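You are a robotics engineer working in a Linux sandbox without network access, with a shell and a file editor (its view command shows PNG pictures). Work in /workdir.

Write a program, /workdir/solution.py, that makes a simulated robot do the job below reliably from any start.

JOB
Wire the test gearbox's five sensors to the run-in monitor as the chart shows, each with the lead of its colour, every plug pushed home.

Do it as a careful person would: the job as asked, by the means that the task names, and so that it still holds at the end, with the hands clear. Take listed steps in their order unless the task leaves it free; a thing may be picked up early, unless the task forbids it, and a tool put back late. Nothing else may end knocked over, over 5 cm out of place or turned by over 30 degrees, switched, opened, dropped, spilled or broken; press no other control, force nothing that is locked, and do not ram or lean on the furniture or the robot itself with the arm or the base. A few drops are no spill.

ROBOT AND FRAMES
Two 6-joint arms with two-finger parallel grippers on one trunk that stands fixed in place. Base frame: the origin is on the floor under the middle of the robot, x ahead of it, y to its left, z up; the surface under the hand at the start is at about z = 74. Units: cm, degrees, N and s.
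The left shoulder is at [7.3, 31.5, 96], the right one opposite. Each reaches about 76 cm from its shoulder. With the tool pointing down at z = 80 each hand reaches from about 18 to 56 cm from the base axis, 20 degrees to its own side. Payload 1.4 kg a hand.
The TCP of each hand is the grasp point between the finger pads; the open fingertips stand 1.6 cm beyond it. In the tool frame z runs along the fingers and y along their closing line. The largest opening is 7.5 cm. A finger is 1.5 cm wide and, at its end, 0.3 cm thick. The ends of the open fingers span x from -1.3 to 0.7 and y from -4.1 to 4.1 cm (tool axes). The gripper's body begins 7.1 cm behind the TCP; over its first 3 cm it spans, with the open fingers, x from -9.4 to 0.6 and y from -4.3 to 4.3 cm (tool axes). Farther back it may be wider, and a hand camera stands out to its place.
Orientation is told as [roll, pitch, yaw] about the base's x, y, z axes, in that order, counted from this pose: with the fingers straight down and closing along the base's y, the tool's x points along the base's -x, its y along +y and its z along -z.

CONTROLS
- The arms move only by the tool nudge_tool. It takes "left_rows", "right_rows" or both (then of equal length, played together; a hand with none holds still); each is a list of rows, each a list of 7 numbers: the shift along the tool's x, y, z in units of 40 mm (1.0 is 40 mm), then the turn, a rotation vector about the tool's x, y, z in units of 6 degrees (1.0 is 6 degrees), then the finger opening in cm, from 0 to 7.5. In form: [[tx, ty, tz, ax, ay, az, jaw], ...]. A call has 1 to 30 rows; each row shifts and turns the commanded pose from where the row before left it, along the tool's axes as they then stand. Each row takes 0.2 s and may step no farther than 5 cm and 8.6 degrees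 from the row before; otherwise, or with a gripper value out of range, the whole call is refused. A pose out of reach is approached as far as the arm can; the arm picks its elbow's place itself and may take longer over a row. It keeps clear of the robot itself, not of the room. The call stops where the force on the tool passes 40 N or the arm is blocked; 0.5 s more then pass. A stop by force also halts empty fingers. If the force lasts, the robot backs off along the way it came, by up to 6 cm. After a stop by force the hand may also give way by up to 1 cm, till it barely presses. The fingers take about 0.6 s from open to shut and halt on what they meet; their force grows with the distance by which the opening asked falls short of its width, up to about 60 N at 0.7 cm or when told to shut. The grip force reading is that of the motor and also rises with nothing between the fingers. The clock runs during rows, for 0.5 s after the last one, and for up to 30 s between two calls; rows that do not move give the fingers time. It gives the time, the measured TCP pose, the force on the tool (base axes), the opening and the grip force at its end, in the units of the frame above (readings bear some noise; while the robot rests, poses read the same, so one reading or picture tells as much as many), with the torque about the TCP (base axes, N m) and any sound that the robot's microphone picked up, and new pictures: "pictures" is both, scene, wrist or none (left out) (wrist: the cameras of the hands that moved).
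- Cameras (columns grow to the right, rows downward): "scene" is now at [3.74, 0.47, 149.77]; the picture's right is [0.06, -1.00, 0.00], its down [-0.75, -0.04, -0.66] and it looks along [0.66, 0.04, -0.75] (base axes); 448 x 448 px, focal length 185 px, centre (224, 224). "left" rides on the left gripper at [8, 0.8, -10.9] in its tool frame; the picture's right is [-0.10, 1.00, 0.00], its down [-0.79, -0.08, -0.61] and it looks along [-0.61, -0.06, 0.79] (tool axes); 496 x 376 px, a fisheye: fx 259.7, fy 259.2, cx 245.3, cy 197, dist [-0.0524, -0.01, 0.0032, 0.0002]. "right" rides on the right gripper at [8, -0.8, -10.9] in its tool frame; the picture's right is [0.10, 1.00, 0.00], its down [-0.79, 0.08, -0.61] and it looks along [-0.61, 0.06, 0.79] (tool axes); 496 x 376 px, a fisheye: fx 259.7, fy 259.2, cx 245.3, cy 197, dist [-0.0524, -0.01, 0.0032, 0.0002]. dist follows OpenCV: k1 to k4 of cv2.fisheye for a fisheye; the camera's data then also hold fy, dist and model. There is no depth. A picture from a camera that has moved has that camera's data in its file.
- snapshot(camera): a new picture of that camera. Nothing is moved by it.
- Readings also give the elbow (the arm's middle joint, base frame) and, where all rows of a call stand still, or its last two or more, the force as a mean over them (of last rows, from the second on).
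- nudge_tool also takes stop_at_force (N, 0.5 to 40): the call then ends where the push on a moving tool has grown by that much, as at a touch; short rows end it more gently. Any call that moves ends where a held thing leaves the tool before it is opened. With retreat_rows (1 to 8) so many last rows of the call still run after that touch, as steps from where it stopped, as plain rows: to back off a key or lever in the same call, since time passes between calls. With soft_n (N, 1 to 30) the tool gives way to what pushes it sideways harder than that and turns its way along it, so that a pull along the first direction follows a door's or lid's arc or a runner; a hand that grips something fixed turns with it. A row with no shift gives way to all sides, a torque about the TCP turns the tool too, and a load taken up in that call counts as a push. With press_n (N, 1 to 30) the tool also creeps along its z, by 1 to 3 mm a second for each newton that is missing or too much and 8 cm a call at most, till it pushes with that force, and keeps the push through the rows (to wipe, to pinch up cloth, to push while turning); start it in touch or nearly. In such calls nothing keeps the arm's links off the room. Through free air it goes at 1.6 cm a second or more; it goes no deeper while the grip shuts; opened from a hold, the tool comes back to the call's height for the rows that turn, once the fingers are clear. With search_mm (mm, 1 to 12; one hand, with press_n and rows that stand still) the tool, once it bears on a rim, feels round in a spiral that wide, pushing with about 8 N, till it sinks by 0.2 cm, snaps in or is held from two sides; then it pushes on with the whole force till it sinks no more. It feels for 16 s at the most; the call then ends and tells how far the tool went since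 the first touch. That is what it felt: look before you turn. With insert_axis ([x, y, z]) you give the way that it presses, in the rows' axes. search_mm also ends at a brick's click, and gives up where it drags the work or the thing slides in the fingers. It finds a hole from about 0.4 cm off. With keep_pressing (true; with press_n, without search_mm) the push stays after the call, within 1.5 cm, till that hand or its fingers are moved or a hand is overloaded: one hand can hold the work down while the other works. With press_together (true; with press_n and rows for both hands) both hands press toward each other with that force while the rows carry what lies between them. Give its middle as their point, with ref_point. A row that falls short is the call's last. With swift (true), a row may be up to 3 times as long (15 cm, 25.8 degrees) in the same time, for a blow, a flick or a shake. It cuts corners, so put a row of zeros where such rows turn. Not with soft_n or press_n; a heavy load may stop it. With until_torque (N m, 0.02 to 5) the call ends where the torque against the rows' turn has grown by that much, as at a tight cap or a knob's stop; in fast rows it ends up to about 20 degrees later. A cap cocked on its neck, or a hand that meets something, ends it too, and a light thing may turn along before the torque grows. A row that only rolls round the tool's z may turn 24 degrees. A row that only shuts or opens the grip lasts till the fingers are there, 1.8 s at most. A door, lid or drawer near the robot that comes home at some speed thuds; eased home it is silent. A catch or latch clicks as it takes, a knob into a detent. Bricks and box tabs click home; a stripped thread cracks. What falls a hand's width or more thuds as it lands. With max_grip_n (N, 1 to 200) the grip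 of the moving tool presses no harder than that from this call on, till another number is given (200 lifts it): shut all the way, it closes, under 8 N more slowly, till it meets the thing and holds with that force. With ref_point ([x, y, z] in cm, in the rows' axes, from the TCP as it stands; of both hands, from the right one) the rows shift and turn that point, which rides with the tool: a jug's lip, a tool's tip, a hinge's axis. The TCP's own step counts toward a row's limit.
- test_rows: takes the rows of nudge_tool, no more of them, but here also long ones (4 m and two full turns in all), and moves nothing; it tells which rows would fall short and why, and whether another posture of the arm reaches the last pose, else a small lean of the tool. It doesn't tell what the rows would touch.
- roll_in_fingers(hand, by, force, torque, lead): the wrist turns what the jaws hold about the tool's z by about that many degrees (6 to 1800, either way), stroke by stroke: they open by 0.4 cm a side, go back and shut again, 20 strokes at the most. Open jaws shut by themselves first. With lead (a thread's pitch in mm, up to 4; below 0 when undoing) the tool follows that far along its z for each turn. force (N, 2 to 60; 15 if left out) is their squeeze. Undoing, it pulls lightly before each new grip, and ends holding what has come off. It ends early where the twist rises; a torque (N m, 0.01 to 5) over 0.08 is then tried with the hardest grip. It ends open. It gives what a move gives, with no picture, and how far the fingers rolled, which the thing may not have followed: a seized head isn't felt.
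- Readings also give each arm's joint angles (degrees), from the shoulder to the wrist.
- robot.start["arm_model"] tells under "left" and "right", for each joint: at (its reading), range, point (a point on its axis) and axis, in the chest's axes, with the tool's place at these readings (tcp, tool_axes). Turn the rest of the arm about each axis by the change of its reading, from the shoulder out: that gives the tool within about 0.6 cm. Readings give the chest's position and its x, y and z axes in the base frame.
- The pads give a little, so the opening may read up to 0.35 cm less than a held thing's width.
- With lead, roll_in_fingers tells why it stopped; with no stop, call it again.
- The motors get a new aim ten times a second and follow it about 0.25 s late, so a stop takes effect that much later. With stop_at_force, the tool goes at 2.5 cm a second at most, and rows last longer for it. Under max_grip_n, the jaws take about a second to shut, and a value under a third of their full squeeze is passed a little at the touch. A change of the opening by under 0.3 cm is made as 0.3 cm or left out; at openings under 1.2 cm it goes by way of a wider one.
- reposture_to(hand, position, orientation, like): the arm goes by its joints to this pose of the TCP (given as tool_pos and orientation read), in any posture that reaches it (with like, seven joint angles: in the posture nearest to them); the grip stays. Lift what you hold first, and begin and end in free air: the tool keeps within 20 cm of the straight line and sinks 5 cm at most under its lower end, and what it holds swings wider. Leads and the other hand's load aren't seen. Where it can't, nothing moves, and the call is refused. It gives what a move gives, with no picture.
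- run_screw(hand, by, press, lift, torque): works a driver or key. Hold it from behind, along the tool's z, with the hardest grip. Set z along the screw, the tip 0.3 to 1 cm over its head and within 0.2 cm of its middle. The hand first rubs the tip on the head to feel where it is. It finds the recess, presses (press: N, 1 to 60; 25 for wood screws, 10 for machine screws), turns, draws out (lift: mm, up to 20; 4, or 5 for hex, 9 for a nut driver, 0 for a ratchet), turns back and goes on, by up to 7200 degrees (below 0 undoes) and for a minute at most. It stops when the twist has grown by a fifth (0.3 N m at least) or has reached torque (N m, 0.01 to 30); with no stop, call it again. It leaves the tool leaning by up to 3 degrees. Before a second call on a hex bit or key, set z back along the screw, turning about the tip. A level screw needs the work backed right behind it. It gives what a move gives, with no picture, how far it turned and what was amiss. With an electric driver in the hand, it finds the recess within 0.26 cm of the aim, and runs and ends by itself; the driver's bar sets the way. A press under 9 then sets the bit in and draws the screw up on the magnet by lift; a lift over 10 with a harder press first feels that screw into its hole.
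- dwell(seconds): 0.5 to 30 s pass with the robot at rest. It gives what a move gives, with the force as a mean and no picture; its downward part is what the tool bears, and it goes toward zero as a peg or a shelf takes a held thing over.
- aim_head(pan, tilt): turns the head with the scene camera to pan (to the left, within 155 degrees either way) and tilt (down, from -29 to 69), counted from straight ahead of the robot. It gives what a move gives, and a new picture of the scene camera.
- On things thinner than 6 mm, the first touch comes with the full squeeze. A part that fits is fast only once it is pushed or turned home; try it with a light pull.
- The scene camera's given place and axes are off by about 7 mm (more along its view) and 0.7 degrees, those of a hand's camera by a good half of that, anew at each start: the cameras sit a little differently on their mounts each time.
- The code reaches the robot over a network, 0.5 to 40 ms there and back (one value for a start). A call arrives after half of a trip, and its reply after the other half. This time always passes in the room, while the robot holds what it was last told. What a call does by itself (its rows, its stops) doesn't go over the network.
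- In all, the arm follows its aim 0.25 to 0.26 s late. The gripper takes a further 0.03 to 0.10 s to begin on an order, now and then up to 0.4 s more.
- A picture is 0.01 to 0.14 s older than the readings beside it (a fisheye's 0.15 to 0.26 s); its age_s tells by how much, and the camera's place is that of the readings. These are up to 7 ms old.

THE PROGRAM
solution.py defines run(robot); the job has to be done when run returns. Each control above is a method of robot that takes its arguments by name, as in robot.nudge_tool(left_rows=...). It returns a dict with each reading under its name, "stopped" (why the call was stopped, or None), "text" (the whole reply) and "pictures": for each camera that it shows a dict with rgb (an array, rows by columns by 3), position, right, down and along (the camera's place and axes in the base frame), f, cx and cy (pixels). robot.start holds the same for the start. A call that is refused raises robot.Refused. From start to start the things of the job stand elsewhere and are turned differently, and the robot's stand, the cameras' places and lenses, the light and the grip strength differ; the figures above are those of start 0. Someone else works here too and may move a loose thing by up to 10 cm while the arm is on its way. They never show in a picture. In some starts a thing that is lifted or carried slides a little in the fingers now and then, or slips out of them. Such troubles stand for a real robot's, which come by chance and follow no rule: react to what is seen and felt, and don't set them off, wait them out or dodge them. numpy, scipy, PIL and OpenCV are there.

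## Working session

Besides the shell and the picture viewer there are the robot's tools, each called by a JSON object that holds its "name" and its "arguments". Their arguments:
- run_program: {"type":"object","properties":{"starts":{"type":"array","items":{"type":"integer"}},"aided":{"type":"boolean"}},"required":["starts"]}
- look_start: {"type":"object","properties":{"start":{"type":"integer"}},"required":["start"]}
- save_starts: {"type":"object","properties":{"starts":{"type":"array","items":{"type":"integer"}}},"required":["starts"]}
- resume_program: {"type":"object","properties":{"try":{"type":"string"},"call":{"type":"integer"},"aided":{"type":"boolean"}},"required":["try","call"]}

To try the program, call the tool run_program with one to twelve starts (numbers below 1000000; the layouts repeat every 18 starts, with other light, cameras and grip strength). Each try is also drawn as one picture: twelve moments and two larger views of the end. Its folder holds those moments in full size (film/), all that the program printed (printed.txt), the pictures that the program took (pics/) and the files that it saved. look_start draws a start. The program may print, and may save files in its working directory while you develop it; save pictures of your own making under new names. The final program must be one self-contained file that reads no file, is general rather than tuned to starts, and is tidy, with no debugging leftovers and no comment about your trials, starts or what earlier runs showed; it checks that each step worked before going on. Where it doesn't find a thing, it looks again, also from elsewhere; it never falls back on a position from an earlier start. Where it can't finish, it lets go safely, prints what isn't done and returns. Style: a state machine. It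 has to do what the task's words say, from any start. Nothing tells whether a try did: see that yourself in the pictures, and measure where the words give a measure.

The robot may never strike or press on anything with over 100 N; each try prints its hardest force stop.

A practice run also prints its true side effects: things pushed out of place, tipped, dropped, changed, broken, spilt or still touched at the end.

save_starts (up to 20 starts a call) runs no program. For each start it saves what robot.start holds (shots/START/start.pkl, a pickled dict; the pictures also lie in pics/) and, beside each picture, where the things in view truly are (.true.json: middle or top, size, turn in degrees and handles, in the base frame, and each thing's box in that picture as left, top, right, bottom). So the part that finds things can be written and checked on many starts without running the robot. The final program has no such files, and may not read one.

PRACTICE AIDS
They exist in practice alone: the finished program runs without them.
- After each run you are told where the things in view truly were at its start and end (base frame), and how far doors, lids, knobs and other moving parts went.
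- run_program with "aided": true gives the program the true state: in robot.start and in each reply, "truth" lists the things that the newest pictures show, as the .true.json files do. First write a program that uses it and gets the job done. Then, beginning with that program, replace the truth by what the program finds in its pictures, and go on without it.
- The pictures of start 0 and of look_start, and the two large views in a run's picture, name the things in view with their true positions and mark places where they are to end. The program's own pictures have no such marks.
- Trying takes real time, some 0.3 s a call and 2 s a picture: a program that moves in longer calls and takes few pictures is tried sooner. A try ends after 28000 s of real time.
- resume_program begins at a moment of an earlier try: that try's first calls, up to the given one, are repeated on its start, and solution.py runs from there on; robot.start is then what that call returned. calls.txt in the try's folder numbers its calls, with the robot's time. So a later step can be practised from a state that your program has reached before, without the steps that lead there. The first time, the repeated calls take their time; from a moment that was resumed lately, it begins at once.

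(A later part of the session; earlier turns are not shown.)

View /workdir/v/m.png

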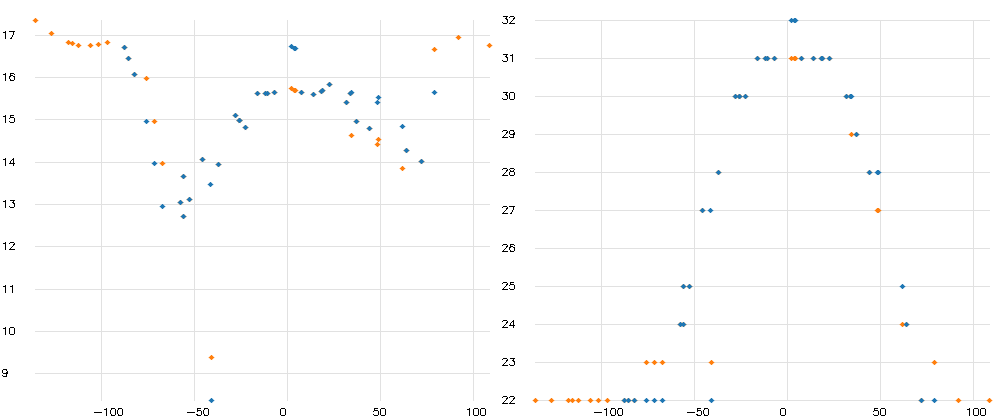

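```bash
cd /workdir && cat build.sh && wc -l src/*.py && cat src/a_geom.py src/b_arm.py
```

```text
#!/bin/bash
cd /workdir; cat src/[a-z]_*.py > core.py
  167 src/a_geom.py
  312 src/b_arm.py
  132 src/c_stand.py
  223 src/d_plugs.py
  192 src/e_bench.py
  485 src/g_job.py
 1511 total
import itertools

import cv2
import numpy as np
from scipy import ndimage
from scipy.optimize import linear_sum_assignment, minimize
from scipy.spatial.transform import Rotation

HANDS = ("left", "right")
COLOURS = ("yellow", "red", "blue", "green", "white")
SENSORS = ("SPEED", "INPUT", "LAYSHAFT", "OUTPUT", "OIL")

# The test stand (cm), in its own frame: origin on the bench under the CH 1 jack, x into the
# panels, y to the left.  Sockets 0-4 are the gearbox's sensors, 5-9 the monitor's channels.
BENCH_Z = 74.0
SOCKET_HEIGHT = 5.0
SOCKET_Y = np.array([30.8, 25.6, 20.2, 14.6, 9.0, 0.0, -5.2, -10.4, -15.6, -20.8])

# A plug (cm), in its own frame: origin in the middle of the body, x along the pin, z up.
PLUG_HALF = np.array([1.4, 0.75, 0.75])
PLUG_COLLAR = 1.6
PLUG_TIP = 4.6
PLUG_Z = BENCH_Z + PLUG_HALF[2]

# The corner of a fingertip that the hand's camera sees (tool frame; y is beyond half the opening).
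FINGERTIP = np.array([0.55, 0.1, 1.55])


# ---------------------------------------------------------------- geometry

def rot(vector):
    """Rotation matrix of a rotation vector in degrees."""
    return cv2.Rodrigues(np.radians(np.asarray(vector, float)))[0]


def rotvec(matrix):
    return Rotation.from_matrix(matrix).as_rotvec(degrees=True)


def frame(position=(0, 0, 0), axes=None):
    pose = np.eye(4)
    pose[:3, 3] = position
    if axes is not None:
        pose[:3, :3] = axes
    return pose


def inverse(pose):
    return frame(-pose[:3, :3].T @ pose[:3, 3], pose[:3, :3].T)


def apply(pose, points):
    return np.asarray(points, float) @ pose[:3, :3].T + pose[:3, 3]


def shifted(pose, offset):
    return frame(pose[:3, 3] + offset, pose[:3, :3])


def nudged(pose, values):
    """A pose shifted (cm) and turned (degrees) in its own frame."""
    return pose @ frame(values[:3], rot(values[3:]))


def blend(a, b, share):
    turn = rot(share * rotvec(a[:3, :3].T @ b[:3, :3]))
    return frame(a[:3, 3] + share * (b[:3, 3] - a[:3, 3]), a[:3, :3] @ turn)


def separation(a, b):
    """Distance (cm) and angle (degrees) between two poses."""
    return np.linalg.norm(a[:3, 3] - b[:3, 3]), np.linalg.norm(rotvec(a[:3, :3].T @ b[:3, :3]))


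def wrap(angle):
    return (angle + 180.0) % 360.0 - 180.0


def heading_of(pose):
    return np.degrees(np.arctan2(pose[1, 0], pose[0, 0]))


def level_pose(position, heading):
    return frame(position, rot([0, 0, heading]))


TOOL_DOWN = np.diag([-1.0, 1.0, -1.0])


def tool_pose(position, tilt=0.0, yaw=0.0):
    """Fingers leaning `tilt` degrees from straight down toward the direction `yaw`."""
    return frame(position, rot([0, 0, yaw]) @ rot([0, -tilt, 0]) @ TOOL_DOWN)


def grid(origin, across, down, width, height):
    """Points of a plane, as rows by columns by 3."""
    u, v = np.meshgrid(np.arange(width), np.arange(height))
    return np.asarray(origin, float) + u[..., None] * np.asarray(across) + v[..., None] * np.asarray(down)


def least_squares(residual, start, information, steps=6, probe=1e-3):
    """Outlier-tolerant Gauss-Newton fit with a Gaussian prior round `start`; gives values and covariance."""
    values = np.array(start, float)
    for _ in range(steps):
        error = residual(values)
        slope = np.array([(residual(values + probe * e) - error) / probe for e in np.eye(len(values))]).T
        weight = 1.0 / (1.0 + (error / max(2.0, 2.0 * np.median(np.abs(error)))) ** 2)
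        normal = slope.T @ (slope * weight[:, None]) + information
        values -= np.linalg.solve(normal, slope.T @ (weight * error) + information @ (values - start))
    return values, np.linalg.inv(normal)


class View:
    """A picture with the lens and the pose of the camera that took it."""

    def __init__(self, picture, pose=None):
        self.rgb = picture["rgb"]
        self.focal = np.array([picture["f"], picture.get("fy", picture["f"])], float)
        self.centre = np.array([picture["cx"], picture["cy"]], float) - 0.5
        self.fisheye = np.asarray(picture["dist"], float) if picture.get("model") == "fisheye" else None
        axes = np.array([picture["right"], picture["down"], picture["along"]], float).T
        self.given_pose = frame(picture["position"], Rotation.from_matrix(axes).as_matrix())
        self.pose = self.given_pose if pose is None else pose

    def _stretch(self, angle):
        k, square = self.fisheye, angle * angle
        return 1 + square * (k[0] + square * (k[1] + square * (k[2] + square * k[3])))

    def project(self, points, pose=None):
        local = apply(inverse(self.pose if pose is None else pose), points)
        if self.fisheye is None:
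            return self.centre + self.focal * local[..., :2] / np.maximum(local[..., 2:], 1e-6)
        radius = np.maximum(np.hypot(local[..., 0], local[..., 1]), 1e-9)
        angle = np.minimum(np.arctan2(radius, local[..., 2]), 1.5)
        return self.centre + self.focal * local[..., :2] * (angle * self._stretch(angle) / radius)[..., None]

    def rays(self, pixels):
        flat = (np.asarray(pixels, float) - self.centre) / self.focal
        radius = np.maximum(np.hypot(flat[..., 0], flat[..., 1]), 1e-9)
        angle = np.arctan(radius)
        if self.fisheye is not None:
            for _ in range(6):
                angle = radius / self._stretch(angle)
        local = np.concatenate([flat * (np.sin(angle) / radius)[..., None], np.cos(angle)[..., None]], -1)
        return local @ self.pose[:3, :3].T

    def hit(self, pixels, point, normal):
        """Where the rays of these pixels meet a plane."""
        rays, eye = self.rays(pixels), self.pose[:3, 3]
        return eye + rays * (np.dot(np.asarray(point) - eye, normal) / (rays @ normal))[..., None]

    def within(self, pixels, margin=2.0):
        height, width = self.rgb.shape[:2]
        inside = ((pixels >= margin) & (pixels <= np.array([width, height]) - 1 - margin)).all(-1)
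        if self.fisheye is not None:
            inside &= np.linalg.norm(pixels - self.centre, axis=-1) < 0.98 * self.focal[0] - margin
        return inside

    def sample(self, points, image=None):
        """The picture (or a map of its size) at a two-dimensional array of points."""
        return lookup(self.rgb if image is None else image, self.project(points))


def lookup(image, pixels):
    pixels = pixels.astype(np.float32)
    return cv2.remap(image.astype(np.float32, copy=False), pixels[..., 0], pixels[..., 1], cv2.INTER_LINEAR)


# ---------------------------------------------------------------- arms

class Chain:
    """Kinematics of one arm."""

    def __init__(self, start, hand):
        model = start["arm_model"][hand]
        chest = frame(start["chest position"], np.array(start["chest axes"], float).T)
        self.used = [i for i, axis in enumerate(model["axis"]) if np.linalg.norm(axis) > 0.5]
        self.zero = np.array(model["at"], float)[self.used]
        self.low, self.high = np.array(model["range"], float)[self.used].T
        self.points = apply(chest, np.array(model["point"])[self.used])
        axes = np.array(model["axis"])[self.used] @ chest[:3, :3].T
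        self.axes = axes / np.linalg.norm(axes, axis=1)[:, None]
        self.tool = chest @ frame(model["tcp"], Rotation.from_matrix(np.array(model["tool_axes"]).T).as_matrix())

    def linkage(self, angles):
        """Tool pose, and a point and the axis of each joint."""
        turn, shift, points, axes = np.eye(3), np.zeros(3), [], []
        for point, axis, angle in zip(self.points, self.axes, angles - self.zero):
            points.append(turn @ point + shift)
            axes.append(turn @ axis)
            step = rot(axis * angle)
            shift = shift + turn @ (point - step @ point)
            turn = turn @ step
        return frame(shift, turn) @ self.tool, np.array(points), np.array(axes)

    def forward(self, angles):
        return self.linkage(angles)[0]

    def jacobian(self, angles):
        """Tool pose, and its shift (cm) and turn (degrees) for each degree of each joint."""
        pose, points, axes = self.linkage(angles)
        return pose, np.vstack([np.radians(np.cross(axes, pose[:3, 3] - points)).T, axes.T])

    def solve(self, goal, guess, margin=0.0, exact=True):
        """Joint angles for a tool pose; where it is out of reach, None or (not `exact`) the nearest ones."""
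        angles, weight = np.array(guess, float), np.array([1, 1, 1, 0.3, 0.3, 0.3])
        for _ in range(40):
            pose, slope = self.jacobian(angles)
            error = weight * np.r_[goal[:3, 3] - pose[:3, 3], rotvec(goal[:3, :3] @ pose[:3, :3].T)]
            if np.linalg.norm(error) < 2e-3:
                return angles
            slope = slope * weight[:, None]
            step = slope.T @ np.linalg.solve(slope @ slope.T + 1e-4 * np.eye(6), error)
            moved = np.clip(angles + step * min(1.0, 30.0 / np.abs(step).max()), self.low + margin, self.high - margin)
            if np.abs(moved - angles).max() < 1e-4:
                break
            angles = moved
        return None if exact else angles


class Calibration:
    """Kalman filter for what the readings leave out.

    For each arm: constant joint offsets, posture-dependent joint offsets that fade as the arm
    moves, and the seat of its camera.  Last come the test stand's x, y and heading.
    """

    OFFSET_MEAN = np.array([0.0, 1.3, -1.4, 0.0, 0.0, 0.0])
    OFFSET_SPREAD = np.array([0.6, 0.7, 0.7, 2.5, 2.0, 2.5])
    DRIFT_SPREAD = np.array([0.12, 0.15, 0.2, 0.3, 0.3, 0.25])
    SEAT_SPREAD = np.array([0.4, 0.4, 0.5, 0.45, 0.45, 0.45])

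    def __init__(self):
        self.values = np.r_[np.tile(np.r_[self.OFFSET_MEAN, np.zeros(12)], 2), np.zeros(3)]
        spread = np.r_[np.tile(np.r_[self.OFFSET_SPREAD, self.DRIFT_SPREAD, self.SEAT_SPREAD], 2), 3.0, 4.0, 3.0]
        self.covariance = np.diag(spread ** 2)

    @staticmethod
    def slots(hand):
        return 18 * HANDS.index(hand) + np.arange(18)

    def stand(self, values=None):
        x, y, heading = (self.values if values is None else values)[-3:]
        return level_pose([x, y, BENCH_Z], heading)

    def fade(self, hand, travel):
        """The arm's joints have turned by `travel` degrees."""
        drift = self.slots(hand)[6:12]
        keep = np.exp(-np.linalg.norm(travel) / 120.0 - np.minimum(np.abs(travel), 1.0) * 0.1)
        self.values[drift] *= keep
        self.covariance[drift, :] *= keep[:, None]
        self.covariance[:, drift] *= keep[None, :]
        self.covariance[drift, drift] += (1 - keep ** 2) * self.DRIFT_SPREAD ** 2

    def trial(self, hand, residual):
        """Values and covariance after a measurement; `residual` gives its errors in standard deviations."""
        used = np.r_[self.slots(hand), 36, 37, 38]
        information = np.linalg.inv(self.covariance[np.ix_(used, used)])
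        gain = self.covariance[:, used] @ information

        def spread_out(part):
            return self.values + gain @ (part - self.values[used])

        part, covariance = least_squares(lambda p: residual(spread_out(p)), self.values[used], information, steps=4)
        return spread_out(part), self.covariance + gain @ (covariance - self.covariance[np.ix_(used, used)]) @ gain.T

    def update(self, hand, residual):
        self.values, self.covariance = self.trial(hand, residual)


class Setback(Exception):
    """A step that did not work."""


class Arm:
    """One arm, moved by true tool poses: calibration, backlash and joint friction are allowed for."""

    BACKLASH = np.array([0.23, 0.0, 0.0, 0.0, 0.38, 0.27])
    FRICTION = np.array([0.36, 0.85, 0.8, 0.8, 0.82, 0.85])
    COMPLIANCE = np.degrees(1.0 / np.array([80.0, 80.0, 80.0, 10.0, 10.0, 10.0]))

    def __init__(self, robot, hand, calibration):
        self.robot, self.hand, self.calibration = robot, hand, calibration
        self.side = 1.0 if hand == "left" else -1.0
        self.chain = Chain(robot.start, hand)
        self.motor = np.array(robot.start[hand + "_joint angles"], float)[self.chain.used]
        self.command = self.motor.copy()
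        self.slack = np.zeros(6)
        self.load = np.zeros(6)
        self.jaw = 7.5
        self.holding = False
        self.astray = True
        self.mount = None
        self.read(robot.start)

    # -- readings

    def read(self, reply):
        hand = self.hand
        turn = Rotation.from_euler("xyz", reply[hand + "_orientation"], degrees=True).as_matrix()
        self.reading = frame(reply[hand + "_tool_pos"], turn @ TOOL_DOWN)
        motor = np.array(reply[hand + "_joint angles"], float)[self.chain.used]
        pose, slope = self.chain.jacobian(motor)
        error = np.r_[self.reading[:3, 3] - pose[:3, 3], rotvec(self.reading[:3, :3] @ pose[:3, :3].T)]
        weight = np.array([3.0, 3.0, 3.0, 1.0, 1.0, 1.0])
        slope = slope * weight[:, None]
        motor += np.linalg.solve(slope.T @ slope + np.eye(6), slope.T @ (weight * error))
        self.travel = motor - self.motor
        self.slack = np.clip(self.slack + self.travel, -self.BACKLASH, self.BACKLASH)
        self.calibration.fade(hand, self.travel)
        self.motor = motor
        self.width = reply[hand + "_gripper_width"]
        self.force = np.array(reply[hand + "_contact_force"], float)
        self.reply = reply

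    def offsets(self, values=None):
        own = (self.calibration.values if values is None else values)[Calibration.slots(self.hand)]
        return own[:6] + own[6:12]

    def angles(self, values=None):
        return self.motor - self.slack + self.offsets(values)

    def tool(self, values=None):
        return self.chain.forward(self.angles(values))

    def seat(self, values=None):
        """The camera's pose in the tool frame."""
        own = (self.calibration.values if values is None else values)[Calibration.slots(self.hand)]
        return self.mount @ frame(own[12:15], rot(own[15:]))

    def camera(self, values=None):
        return self.tool(values) @ self.seat(values)

    def look(self):
        self.read(self.robot.dwell(seconds=0.5))
        view = View(self.robot.snapshot(camera=self.hand)["pictures"][self.hand])
        if self.mount is None:
            self.mount = inverse(self.reading) @ view.given_pose
        view.pose = self.camera()
        return view

    # -- planning

    def posture(self, pose):
        """True joint angles for a tool pose, elbow up; None where it is out of reach."""
        base = self.chain.points[0]
        wrist = apply(pose, [-4.3, 0, -17.0]) - base
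        swing = np.degrees(np.arctan2(wrist[1], wrist[0])) * self.chain.axes[0, 2]
        guess = np.array([swing, 30.0, 100.0, 20.0, 90.0, 0.0])
        guess[5] = np.clip(-heading_of(inverse(self.chain.forward(guess)) @ pose), -110.0, 110.0)
        return self.chain.solve(pose, guess)

    def reaches(self, *poses, margin=2.0, bend=17.0):
        """Whether the joints stay `margin` degrees within their ranges, and the elbow bent, at all these poses."""
        for pose in poses:
            angles = self.posture(pose)
            if angles is None:
                return False
            motor = angles - self.offsets()
            if min((motor - self.chain.low).min(), (self.chain.high - motor).min()) < margin or motor[2] < bend:
                return False
        return True

    def bearing(self, position):
        """The direction from the shoulder to a place."""
        way = np.asarray(position)[:2] - self.chain.points[0, :2]
        return np.degrees(np.arctan2(way[1], way[0]))

    def facing(self, position, tilt, turn=0.0):
        """A tool pose whose fingers lean away from the shoulder, or `turn` degrees to the left of that."""
        return tool_pose(position, tilt, self.bearing(position) + turn)

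    # -- moving

    def take_over(self, pose):
        """Go to a pose by the joints, which also fixes the commanded pose."""
        orientation = Rotation.from_matrix(pose[:3, :3] @ TOOL_DOWN).as_euler("xyz", degrees=True)
        self.read(self.robot.reposture_to(hand=self.hand, position=pose[:3, 3].tolist(), orientation=orientation.tolist(),
                                          like=list(self.reply[self.hand + "_joint angles"])))
        self.command, self.astray = self.chain.solve(pose, self.motor, exact=False), False

    def send(self, commands, jaw=None):
        """Play commanded joint angles as rows."""
        self.jaw = self.jaw if jaw is None else jaw
        rows, last = [], self.chain.forward(self.command)
        for command in commands:
            goal, origin = self.chain.forward(command), last
            distance, angle = separation(origin, goal)
            parts = int(max(distance / 4.8, angle / 8.3)) + 1
            for part in range(1, parts + 1):
                pose = blend(origin, goal, part / parts)
                step = inverse(last) @ pose
                rows.append([*(step[:3, 3] / 4.0), *(rotvec(step[:3, :3]) / 6.0), self.jaw])
                last = pose
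        rows += [[0, 0, 0, 0, 0, 0, self.jaw]] * 2
        for first in range(0, len(rows), 30):
            batch = [[float(v) for v in row] for row in rows[first:first + 30]]
            reply = self.robot.nudge_tool(**{self.hand + "_rows": batch})
            self.read(reply)
            lost = self.holding and self.width < 1.0
            if lost or reply["stopped"]:
                self.holding &= not lost
                self.command, self.load, self.astray = self.motor.copy(), np.zeros(6), True
                raise Setback("the plug slipped out" if lost else reply["stopped"])
        if len(commands):
            self.command = np.array(commands[-1])

    def strain(self, angles, point, force):
        """How far the joints give (degrees) when a point of the tool pushes with this force."""
        pose, points, axes = self.chain.linkage(angles)
        return self.COMPLIANCE * np.sum(axes * np.cross(apply(pose, point) - points, force), axis=1) / 100.0

    def follow(self, path, jaw=None, loads=None):
        """Follow true joint angles, leading each joint by its play, its friction and the load it is to bear."""
        offsets, reached = self.offsets(), self.angles()
        command, commands = self.command - self.load, []
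        for index, angles in enumerate(path):
            moving = np.abs(angles - reached) > 0.1
            lead = np.sign(angles - reached) * (self.BACKLASH + self.FRICTION)
            reached = np.where(moving, angles, reached)
            command = np.where(moving, angles - offsets + lead, command)
            self.load = np.zeros(6) if loads is None else loads[index]
            commands.append(np.clip(command + self.load, self.chain.low + 0.2, self.chain.high - 0.2))
        self.send(commands, jaw)

    def route(self, poses, step=4.0):
        """True joint angles along straight lines through these poses, turning the way round that the joints allow."""
        path, angles, origin = [], self.angles(), self.tool()
        for pose in poses:
            first, last = angles, self.posture(pose)
            if last is None:
                raise Setback("a pose is out of reach")
            parts = int(max(separation(origin, pose)[0] / step, np.abs(last - first).max() / (1.8 * step))) + 1
            for share in np.arange(1, parts + 1) / parts:
                between = first + share * (last - first)
                goal = frame(blend(origin, pose, share)[:3, 3], self.chain.forward(between)[:3, :3])
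                angles = self.chain.solve(goal, between, exact=False)
                path.append(angles)
            origin = pose
        return path

    def move(self, *poses, jaw=None, step=4.0):
        self.follow(self.route(poses, step), jaw)

    def settle(self, pose, point=(0, 0, 0), slack=(0.1, 0.1, 0.1), lean=2.0, tries=6):
        """Bring a point of the tool to within `slack` (cm, base axes) of its place at this pose.

        The joints stick and slip, so each correction uses as few and as short levers as will do.
        """
        weight = 1.0 / np.r_[slack, lean, lean, lean]
        for _ in range(tries):
            tool, points, axes = self.chain.linkage(self.angles())
            spot = apply(tool, point)
            error = weight * np.r_[apply(pose, point) - spot, rotvec(pose[:3, :3] @ tool[:3, :3].T)]
            if np.abs(error).max() < 1.0:
                break
            slope = weight[:, None] * np.vstack([np.radians(np.cross(axes, spot - points)).T, axes.T])
            options = []
            for chosen in itertools.product((0.0, 1.0), repeat=6):
                part = slope * chosen
                step = np.linalg.solve(part.T @ part + 0.01 * np.eye(6), part.T @ error)
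                options.append((np.sum((error - part @ step) ** 2) + np.sum((0.17 * part) ** 2), step))
            step = min(options[1:], key=lambda option: option[0])[1]
            way = np.sign(step) * (np.abs(step) > 0.03)
            aim = self.motor - self.slack + step + way * (self.BACKLASH + self.FRICTION)
            aim = np.where((aim - self.command) * way < 0.15, self.command + 0.15 * way, aim)
            eased = self.motor + np.clip(self.command - self.motor, -0.6 * self.FRICTION, 0.6 * self.FRICTION)
            self.send([np.where(way != 0, aim, eased)])

    def shut(self):
        """Shut the fingers; tells whether they hold a plug's body by two faces, with nothing else."""
        self.send([], 0.0)
        self.holding = 1.2 < self.width < 1.62
        return self.holding

    def release(self, jaw=3.0):
        self.holding = False
        self.send([], jaw)
```

```bash
cd /workdir && cat src/c_stand.py src/d_plugs.py
```

```text
# ---------------------------------------------------------------- seeing the sockets and the fingertips

def socket_points(stand):
    return apply(stand, np.c_[np.zeros(10), SOCKET_Y, np.full(10, SOCKET_HEIGHT)])


def hole_score(grey, cell):
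    """How much darker each spot is than the darkest side of the ring round it."""
    reach = int(0.9 / cell) + 1
    y, x = np.mgrid[-reach:reach + 1, -reach:reach + 1] * cell
    radius, angle = np.hypot(x, y), np.arctan2(y, x)
    masks = [radius < 0.24]
    masks += [(radius > 0.52) & (radius < 0.85) & (np.cos(angle - k * np.pi / 4) > 0.9) for k in range(8)]
    means = [cv2.filter2D(grey, -1, (mask / mask.sum()).astype(np.float32)) for mask in masks]
    return np.log((np.min(means[1:], axis=0) + 4) / (means[0] + 4))


def hole_candidates(view, stand, reach):
    """Likely holes near the row of sockets: their y, z in the stand's frame, and their scores."""
    cell, top, left = 0.07, SOCKET_HEIGHT + reach + 1.0, SOCKET_Y[0] + 2.0 * reach + 1.0
    width, height = int((np.ptp(SOCKET_Y) + 4.0 * reach + 2.0) / cell), int((2.0 * reach + 2.0) / cell)
    points = apply(stand, grid([0, left, top], [0, -cell, 0], [0, 0, -cell], width, height))
    score = hole_score(view.sample(points).mean(2), cell)
    rows, columns = np.nonzero((score == ndimage.maximum_filter(score, 11)) & (score > 0.3))
    rays = points[rows, columns] - view.pose[:3, 3]
    usable = view.within(view.project(points[rows, columns]), 8.0)
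    usable &= rays @ stand[:3, 0] > 0.6 * np.linalg.norm(rays, axis=1)
    return np.c_[left - columns * cell, top - rows * cell][usable], score[rows, columns][usable]


def hole_pixel(view, stand, spot):
    """The middle of a hole near this y, z of the stand, as a pixel."""
    cell, reach = 0.04, 25
    y, x = np.mgrid[-reach:reach + 1, -reach:reach + 1] * cell
    radius = np.hypot(x, y)
    for _ in range(3):
        points = np.stack([np.zeros_like(x), spot[0] - x, spot[1] - y], -1)
        grey = view.sample(apply(stand, points)).mean(2)
        rim, core = np.percentile(grey[(radius > 0.5) & (radius < 0.8)], 25), grey[radius < 0.2].mean()
        weight = np.clip((rim - grey) / max(rim - core, 1.0) - 0.25, 0, 0.6) * (radius < 0.58) + 1e-9
        spot = spot - np.array([(weight * x).sum(), (weight * y).sum()]) / weight.sum()
    return view.project(apply(stand, [0, *spot]))


def find_sockets(view, stand, reach, among):
    """Match holes to the row of sockets, which may be off by `reach` cm.  Gives {socket: pixel}."""
    spots, scores = hole_candidates(view, stand, reach)
    best, best_score = {}, 0.0
    for seed, socket in itertools.product(range(len(spots)), among):
        offset = spots[seed] - [SOCKET_Y[socket], SOCKET_HEIGHT]
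        if abs(offset[0]) > 2.0 * reach or abs(offset[1]) > reach:
            continue
        pairs = {socket: seed}
        for other in sorted(among, key=lambda other: abs(SOCKET_Y[other] - SOCKET_Y[socket]))[1:]:
            known = np.array(list(pairs))
            span = SOCKET_Y[known] - SOCKET_Y[other]
            offsets = spots[list(pairs.values())] - np.c_[SOCKET_Y[known], np.full(len(known), SOCKET_HEIGHT)]
            terms = np.c_[np.ones(len(known)), span] / (1.0 + np.abs(span))[:, None]
            trend = np.linalg.solve(terms.T @ terms + np.diag([0, 0.02]),
                                    terms.T @ (offsets / (1.0 + np.abs(span))[:, None]))
            miss = np.linalg.norm((spots - trend[0] - [SOCKET_Y[other], SOCKET_HEIGHT]) * [1, 1.6], axis=1)
            if miss.min() < 0.35 + 0.15 * min(reach, 4.0):
                pairs[other] = miss.argmin()
        total = sum(min(scores[i], 0.8) + 0.5 for i in pairs.values()) - 0.1 * np.linalg.norm(offset) / reach
        if total > best_score:
            best, best_score = pairs, total
    return {int(socket): hole_pixel(view, stand, spots[i]) for socket, i in best.items()}


def register(arm, view, reach=1.0, least=2, among=range(10)):
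    """Correct the calibration, and the view's pose, by the sockets in the picture; gives those that fitted."""
    calibration = arm.calibration
    found = find_sockets(view, calibration.stand(), reach, among)
    while len(found) >= least:
        sockets, pixels = list(found), np.array(list(found.values()))

        def residual(values):
            seen = view.project(socket_points(calibration.stand(values))[sockets], arm.camera(values))
            return (seen - pixels).ravel() / 0.3

        values, covariance = calibration.trial(arm.hand, residual)
        misses = np.linalg.norm(residual(values).reshape(-1, 2), axis=1)
        if misses.max() < 3.5:
            change = values - calibration.values
            if change @ np.linalg.solve(calibration.covariance, change) > 60.0:
                return []
            calibration.values, calibration.covariance = values, covariance
            view.pose = arm.camera()
            return sockets
        del found[sockets[misses.argmax()]]
    return []


def fingertip_pixel(view, guess):
    """The point of the dark finger that ends near this pixel, or None."""
    zoom, half = 4, 26
    patch = cv2.getRectSubPix(view.rgb, (2 * half + 1, 2 * half + 1), tuple(map(float, guess))).max(2)
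    patch = cv2.resize(cv2.GaussianBlur(patch.astype(np.float32), (0, 0), 0.6), None, fx=zoom, fy=zoom,
                       interpolation=cv2.INTER_CUBIC)
    dark, light = np.percentile(patch[-8 * zoom:], 15), np.median(patch[:12 * zoom])
    if light < 1.6 * dark + 10:
        return None
    labels, _ = ndimage.label(patch < (dark + light) / 2)
    touching = np.bincount(labels[-1], minlength=2)[1:]
    if not touching.any():
        return None
    rows, columns = np.nonzero(labels == touching.argmax() + 1)
    near = rows < rows.min() + 1.5 * zoom
    if rows.min() < 2 * zoom or np.ptp(columns[rows < rows.min() + 6 * zoom]) > 14 * zoom:
        return None
    return guess - half + (np.array([columns[near].mean(), rows.min()]) + 0.5) / zoom - 0.5


def register_fingers(arm, view):
    """Correct the camera's seat by the two open fingertips; tells whether both were seen."""
    tips = np.array([[FINGERTIP[0], side * (arm.width / 2 + FINGERTIP[1]), FINGERTIP[2]] for side in (-1, 1)])
    pixels = [fingertip_pixel(view, guess) for guess in view.project(tips, arm.seat())]
    if any(pixel is None for pixel in pixels):
        return False

    def residual(values):
        return (view.project(tips, arm.seat(values)) - pixels).ravel() / 0.5

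    values, covariance = arm.calibration.trial(arm.hand, residual)
    change = values - arm.calibration.values
    if change @ np.linalg.solve(arm.calibration.covariance, change) > 30.0:
        return False
    arm.calibration.values, arm.calibration.covariance = values, covariance
    view.pose = arm.camera()
    return True



# ---------------------------------------------------------------- seeing the plugs

def box_points(low, high):
    return np.array(list(itertools.product(*zip(low, high))), float)


def lathe_points(*rings):
    turn = np.linspace(0, 2 * np.pi, 12, endpoint=False)
    return np.vstack([np.c_[np.full(12, x), radius * np.cos(turn), radius * np.sin(turn)] for x, radius in rings])


def rounded_box(low, high, radius):
    ways = np.array([way for way in itertools.product((-1.0, -0.5, 0.0, 0.5, 1.0), repeat=3) if np.abs(way).max() == 1])
    ways = ways / np.linalg.norm(ways, axis=1)[:, None]
    middle = (np.array(low) + high) / 2
    return np.array([corner + radius * way for corner in box_points(np.add(low, radius), np.subtract(high, radius))
                     for way in ways if ((corner - middle) * way >= 0).all()])


BODY = rounded_box([-1.41, -0.73, -0.73], [1.48, 0.73, 0.73], 0.3)
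RELIEF = lathe_points((-1.4, 0.45), (-2.8, 0.25))
COLLAR = lathe_points((1.4, 0.65), (PLUG_COLLAR, 0.65))
PIN = lathe_points((PLUG_COLLAR, 0.3), (PLUG_TIP - 0.2, 0.3), (PLUG_TIP, 0.1))
BEYOND_PIN = box_points([PLUG_TIP + 0.6, -0.7, -0.4], [PLUG_TIP + 1.6, 0.7, -0.1])

# What stands on and beside the bench, and the bench's top (stand frame).
MONITOR = box_points([0, -24.2, 0], [13.0, 3.3, 13.7])
SENSOR_ROW = box_points([0, 5.0, 0], [4.0, 35.0, 9.0])
GEARBOX = box_points([3.0, 5.0, 0], [16.0, 35.0, 19.0])
WALL = box_points([-60.0, 70.0, -20.0], [60.0, 120.0, 120.0])
BENCH_LOW, BENCH_HIGH = np.array([-20.0, -56.0]), np.array([40.0, 64.0])


def ramp(values, low, high):
    return np.clip((values - low) / (high - low), 0.0, 1.0)


def fill(canvas, pixels, value=1.0):
    hull = cv2.convexHull(np.round(np.clip(pixels, -2000, 2000) * 16).astype(np.int32))
    return cv2.fillConvexPoly(canvas, hull, value, cv2.LINE_8, 4)


class Sight:
    """What a view shows: for each pixel, how much it has of each lead's colour and of bare metal."""

    def __init__(self, view):
        self.view = view
        logs = np.log(cv2.GaussianBlur(view.rgb.astype(np.float32), (0, 0), 0.6) + 6.0)
        warm, cool, light = logs[..., 0] - logs[..., 1], logs[..., 1] - logs[..., 2], logs.max(2)
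        wood = (warm > 0.11) & (warm < 0.42) & (cool > 0.18) & (cool < 0.62) & (light > 4.0)
        wood_warm, wood_cool, wood_light = [np.median(part[wood]) if wood.sum() > 500 else usual
                                            for part, usual in ((warm, 0.23), (cool, 0.34), (light, 4.8))]
        grey = 1.0 - ramp(np.hypot(warm - 0.02, cool - 0.03) / np.hypot(wood_warm, wood_cool), 0.3, 0.65)
        lit = ramp(light, 2.7, 3.1)
        self.maps = {
            "red": ramp(warm - wood_warm, 0.25, 0.6) * (1.0 - ramp(cool - wood_cool, 0.3, 0.6)) * lit,
            "green": ramp(-warm, 0.0, 0.35) * ramp(cool, 0.0, 0.15) * lit,
            "blue": ramp(-cool, 0.05, 0.35) * lit,
            "yellow": ramp(cool - wood_cool, 0.15, 0.45) * ramp(warm, -0.15, -0.02) * ramp(-warm, -0.7, -0.5) * lit,
            "white": grey * ramp(light - wood_light, -0.45, -0.2),
            "metal": grey * ramp(light - wood_light, -0.9, -0.6)}
        self.grey, self.light = grey, light
        self.shown = (1.0 - grey * (1.0 - ramp(light - wood_light, -0.9, -0.6))) * lit
        rows, columns = np.indices(light.shape)
        self.shown *= view.within(np.stack([columns, rows], -1))

    def own(self, colour, pose):
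        """The map of a colour; white is judged against the light on a plug at this pose."""
        inside = fill(np.zeros(self.light.shape, np.uint8), self.view.project(apply(pose, BODY)), 1) > 0
        if colour != "white" or not inside.any():
            return self.maps[colour]
        return self.grey * ramp(self.light - np.percentile((self.light * self.grey)[inside], 65), -0.9, -0.2)

    def hide(self, corners):
        """Leave out what the hull of these points covers in the picture."""
        pairs = np.array(list(itertools.combinations(corners, 2)))
        shares = np.linspace(0, 1, 7)[:, None, None]
        points = (pairs[:, 0] * shares + pairs[:, 1] * (1 - shares)).reshape(-1, 3)
        points = points[apply(inverse(self.view.pose), points)[:, 2] > 1.0]
        if len(points) > 2:
            fill(self.shown, self.view.project(points), 0.0)

    def from_above(self, points, name):
        pixels = self.view.project(points)
        return lookup(self.maps[name] * self.shown, pixels), lookup(self.shown, pixels)

    def match(self, colour, centre, headings, reach, cell):
        """The pose of a plug lying near `centre` that fits best, how well it fits and how much of it is seen."""
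        half, room = int(7.0 / cell), int(reach / cell)
        size, eye = 2 * (half + room) + 1, self.view.pose[:3, 3] - centre
        points = grid(centre - [(half + room) * cell, (half + room) * cell, 0], [cell, 0, 0], [0, cell, 0], size, size)
        own, shown = self.from_above(points, colour)
        own, metal = 2 * own - shown, 2 * self.from_above(points, "metal")[0] - shown
        band = cv2.getStructuringElement(cv2.MORPH_ELLIPSE, (2 * int(0.5 / cell) + 1,) * 2)
        best = (-np.inf,)
        for heading in headings:
            parts = []
            for part in (BODY, RELIEF, PIN, BEYOND_PIN):
                part = part @ rot([0, 0, heading]).T
                flat = eye[:2] + (part[:, :2] - eye[:2]) * (eye[2] / (eye[2] - part[:, 2:]))
                parts.append(fill(np.zeros((2 * half + 1,) * 2, np.float32), flat / cell + half))
            plastic = np.maximum(parts[0], parts[1])
            pin = parts[2] * (1 - plastic)
            whole = plastic + pin
            own_shape = plastic - (cv2.dilate(plastic, band) - plastic) * (1 - pin * (colour == "white"))
            own_shape -= pin * (colour != "white")
            pin_shape = pin - 0.4 * cv2.dilate(pin, band) * (1 - whole)
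            fits = cv2.matchTemplate(own, own_shape, cv2.TM_CCORR) + cv2.matchTemplate(metal, pin_shape, cv2.TM_CCORR)
            if colour == "white":
                fits -= 3.0 * cv2.matchTemplate(own + shown, parts[3], cv2.TM_CCORR)
            row, column = np.unravel_index(fits.argmax(), fits.shape)
            fit = fits[row, column] / (np.abs(own_shape).sum() + np.abs(pin_shape).sum())
            if fit > best[0]:
                window = np.s_[row:row + 2 * half + 1, column:column + 2 * half + 1]
                filled = ((own + shown)[window] * parts[0]).sum() / (2 * parts[0].sum())
                best = (fit, filled, level_pose(points[row + half, column + half], heading))
        return best

    def relief_light(self, pose):
        """How bright a white plug's strain relief would be at this pose; its pin is darker."""
        return self.view.sample(apply(pose, grid([-2.0, -0.15, 0.2], [-0.2, 0, 0], [0, 0.1, 0], 6, 4)), self.light).mean()

    def plug_near(self, colour, centre, headings=range(0, 360, 12), reach=1.0):
        """Like `match`, from coarse to fine."""
        pose = self.match(colour, centre, headings, reach, 0.15)[2]
        if colour == "white" and self.relief_light(nudged(pose, [0, 0, 0, 0, 0, 180])) > self.relief_light(pose) + 0.12:
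            pose = nudged(pose, [0, 0, 0, 0, 0, 180])
        pose = self.match(colour, pose[:3, 3], heading_of(pose) + np.arange(-9, 10, 3), 0.4, 0.08)[2]
        return self.match(colour, pose[:3, 3], heading_of(pose) + np.arange(-2, 3), 0.2, 0.05)

    def plugs(self, colour, stand, reach=42.0):
        """The plugs of this colour that lie on the bench, best fit first."""
        cell, low = 0.2, BENCH_LOW - 3.0
        width, height = ((BENCH_HIGH + 3.0 - low) / cell).astype(int)
        points = apply(stand, grid([*low, PLUG_HALF[2]], [cell, 0, 0], [0, cell, 0], width, height))
        rays = points - self.view.pose[:3, 3]
        distance = np.linalg.norm(rays, axis=-1)
        own = self.from_above(points, colour)[0] * (distance < reach) * (-rays[..., 2] > 0.4 * distance)
        solid = cv2.GaussianBlur(own, (0, 0), 0.5 / cell)
        peaks = np.nonzero((solid == ndimage.maximum_filter(solid, 13)) & (solid > 0.62))
        found = []
        for index in np.argsort(-solid[peaks])[:8]:
            fit, filled, pose = self.plug_near(colour, points[peaks][index])
            if fit > 0.35 and filled > 0.6:
                found.append((fit, filled, pose))
        found.sort(key=lambda item: -item[0])
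        return [item for index, item in enumerate(found)
                if all(separation(item[2], other[2])[0] > 1.4 for other in found[:index])]


def body_outline(view, pose):
    """Points of the plug where its body's outline runs in a view, and the outward normals in the picture."""
    body, *others = [view.project(apply(pose, part)).astype(np.float32) for part in (BODY, RELIEF, COLLAR, PIN)]
    ring = cv2.convexHull(body, returnPoints=False)[:, 0]
    ring = np.r_[ring, ring[0]]
    run = np.r_[0.0, np.cumsum(np.linalg.norm(np.diff(body[ring], axis=0), axis=1))]

    def spaced(values, shift=0.0):
        stations = (np.linspace(0.0, run[-1], 64, endpoint=False) + shift) % run[-1]
        return np.stack([np.interp(stations, run, column) for column in values[ring].T], -1)

    along = spaced(body, 1.0) - spaced(body, -1.0)
    normals = np.c_[along[:, 1], -along[:, 0]] / np.maximum(np.linalg.norm(along, axis=1), 1e-6)[:, None]
    hulls = [cv2.convexHull(other) for other in others]
    free = [all(cv2.pointPolygonTest(hull, tuple(pixel), True) < -0.5 for hull in hulls) for pixel in spaced(body)]
    return spaced(BODY)[free], normals[free]


def find_edges(rgb, own, pixels, normals, reach):
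    """The pixels, along these normals, at which a plug's colour ends, and how clear each such edge is."""
    offsets = np.arange(-reach - 3.0, reach + 3.01, 0.5)
    lines = pixels[:, None] + offsets[:, None] * normals[:, None]
    sideways = (normals[:, ::-1] * [1, -1])[:, None]
    colours = np.mean([lookup(rgb, lines + shift * sideways) for shift in (-1.2, 0.0, 1.2)], 0)
    slope = 2.0 * np.linalg.norm(ndimage.gaussian_filter1d(colours, 1.4, axis=1, order=1), axis=2)
    ending = np.clip(-14.0 * ndimage.gaussian_filter1d(lookup(own, lines), 3.0, axis=1, order=1), 0.0, 1.0)
    peak = (slope >= np.roll(slope, 1, 1)) & (slope > np.roll(slope, -1, 1)) & (np.abs(offsets) <= reach)
    clear = peak * ending * slope / (slope + 4.0)
    rows, best = np.arange(len(pixels)), (clear * np.exp(-0.5 * (offsets / reach) ** 2)).argmax(1).clip(1, None)
    before, at, after = (slope[rows, best + shift] for shift in (-1, 0, 1))
    offset = offsets[best] + 0.25 * peak[rows, best] * (after - before) / np.maximum(2 * at - before - after, 1e-3)
    return pixels + offset[:, None] * normals, clear[rows, best]


def trace_plug(sight, colour, pose, covariance):
    """Fit a plug's body to the edges in a close view, starting from a pose that is known to this covariance.

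    Gives the new pose and covariance, and the share of the outline that is seen where it should be.
    """
    view, root = sight.view, np.linalg.cholesky(covariance)
    rgb, own = view.rgb.astype(np.float32), sight.own(colour, pose)

    def pixels_at(values, points):
        return view.project(apply(nudged(pose, root @ values), points))

    def slopes(values, points, normals):
        here = pixels_at(values, points)
        return np.array([((pixels_at(values + 1e-3 * e, points) - here) * normals).sum(1) for e in np.eye(6)]).T * 1e3

    def fit(values):
        for reach in (8.0, 6.0, 4.0, 2.5, 2.5):
            points, normals = body_outline(view, nudged(pose, root @ values))
            if len(points) < 12:
                return -1.0, 0.0, values, np.eye(6)
            edges, clear = find_edges(rgb, own, pixels_at(values, points), normals, reach)
            slope = slopes(values, points, normals)
            for _ in range(3):
                error = ((pixels_at(values, points) - edges) * normals).sum(1)
                weight = clear / (1.0 + (error / (0.3 * reach)) ** 2) ** 2 / (0.3 * reach) ** 2
                normal = slope.T @ (slope * weight[:, None]) + np.eye(6)
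                values = values - np.linalg.solve(normal, slope.T @ (weight * error) + values)
        share = np.mean(ramp(clear, 0.05, 0.3) * (1.0 - ramp(np.abs(error), 0.7, 1.7)))
        return share - 0.01 * values @ values, share, values, normal

    points, normals = body_outline(view, pose)
    if len(points) < 12 or not view.within(view.project(pose[:3, 3]), 10.0):
        return pose, covariance, 0.0
    ways = np.linalg.svd(slopes(np.zeros(6), points, normals), full_matrices=False)[2]
    starts = [np.zeros(6), *ways[:2], *-ways[:2], 2.0 * ways[0], -2.0 * ways[0]]
    _, share, values, normal = max(map(fit, starts), key=lambda result: result[0])
    return nudged(pose, root @ values), root @ np.linalg.inv(normal) @ root.T, share
```

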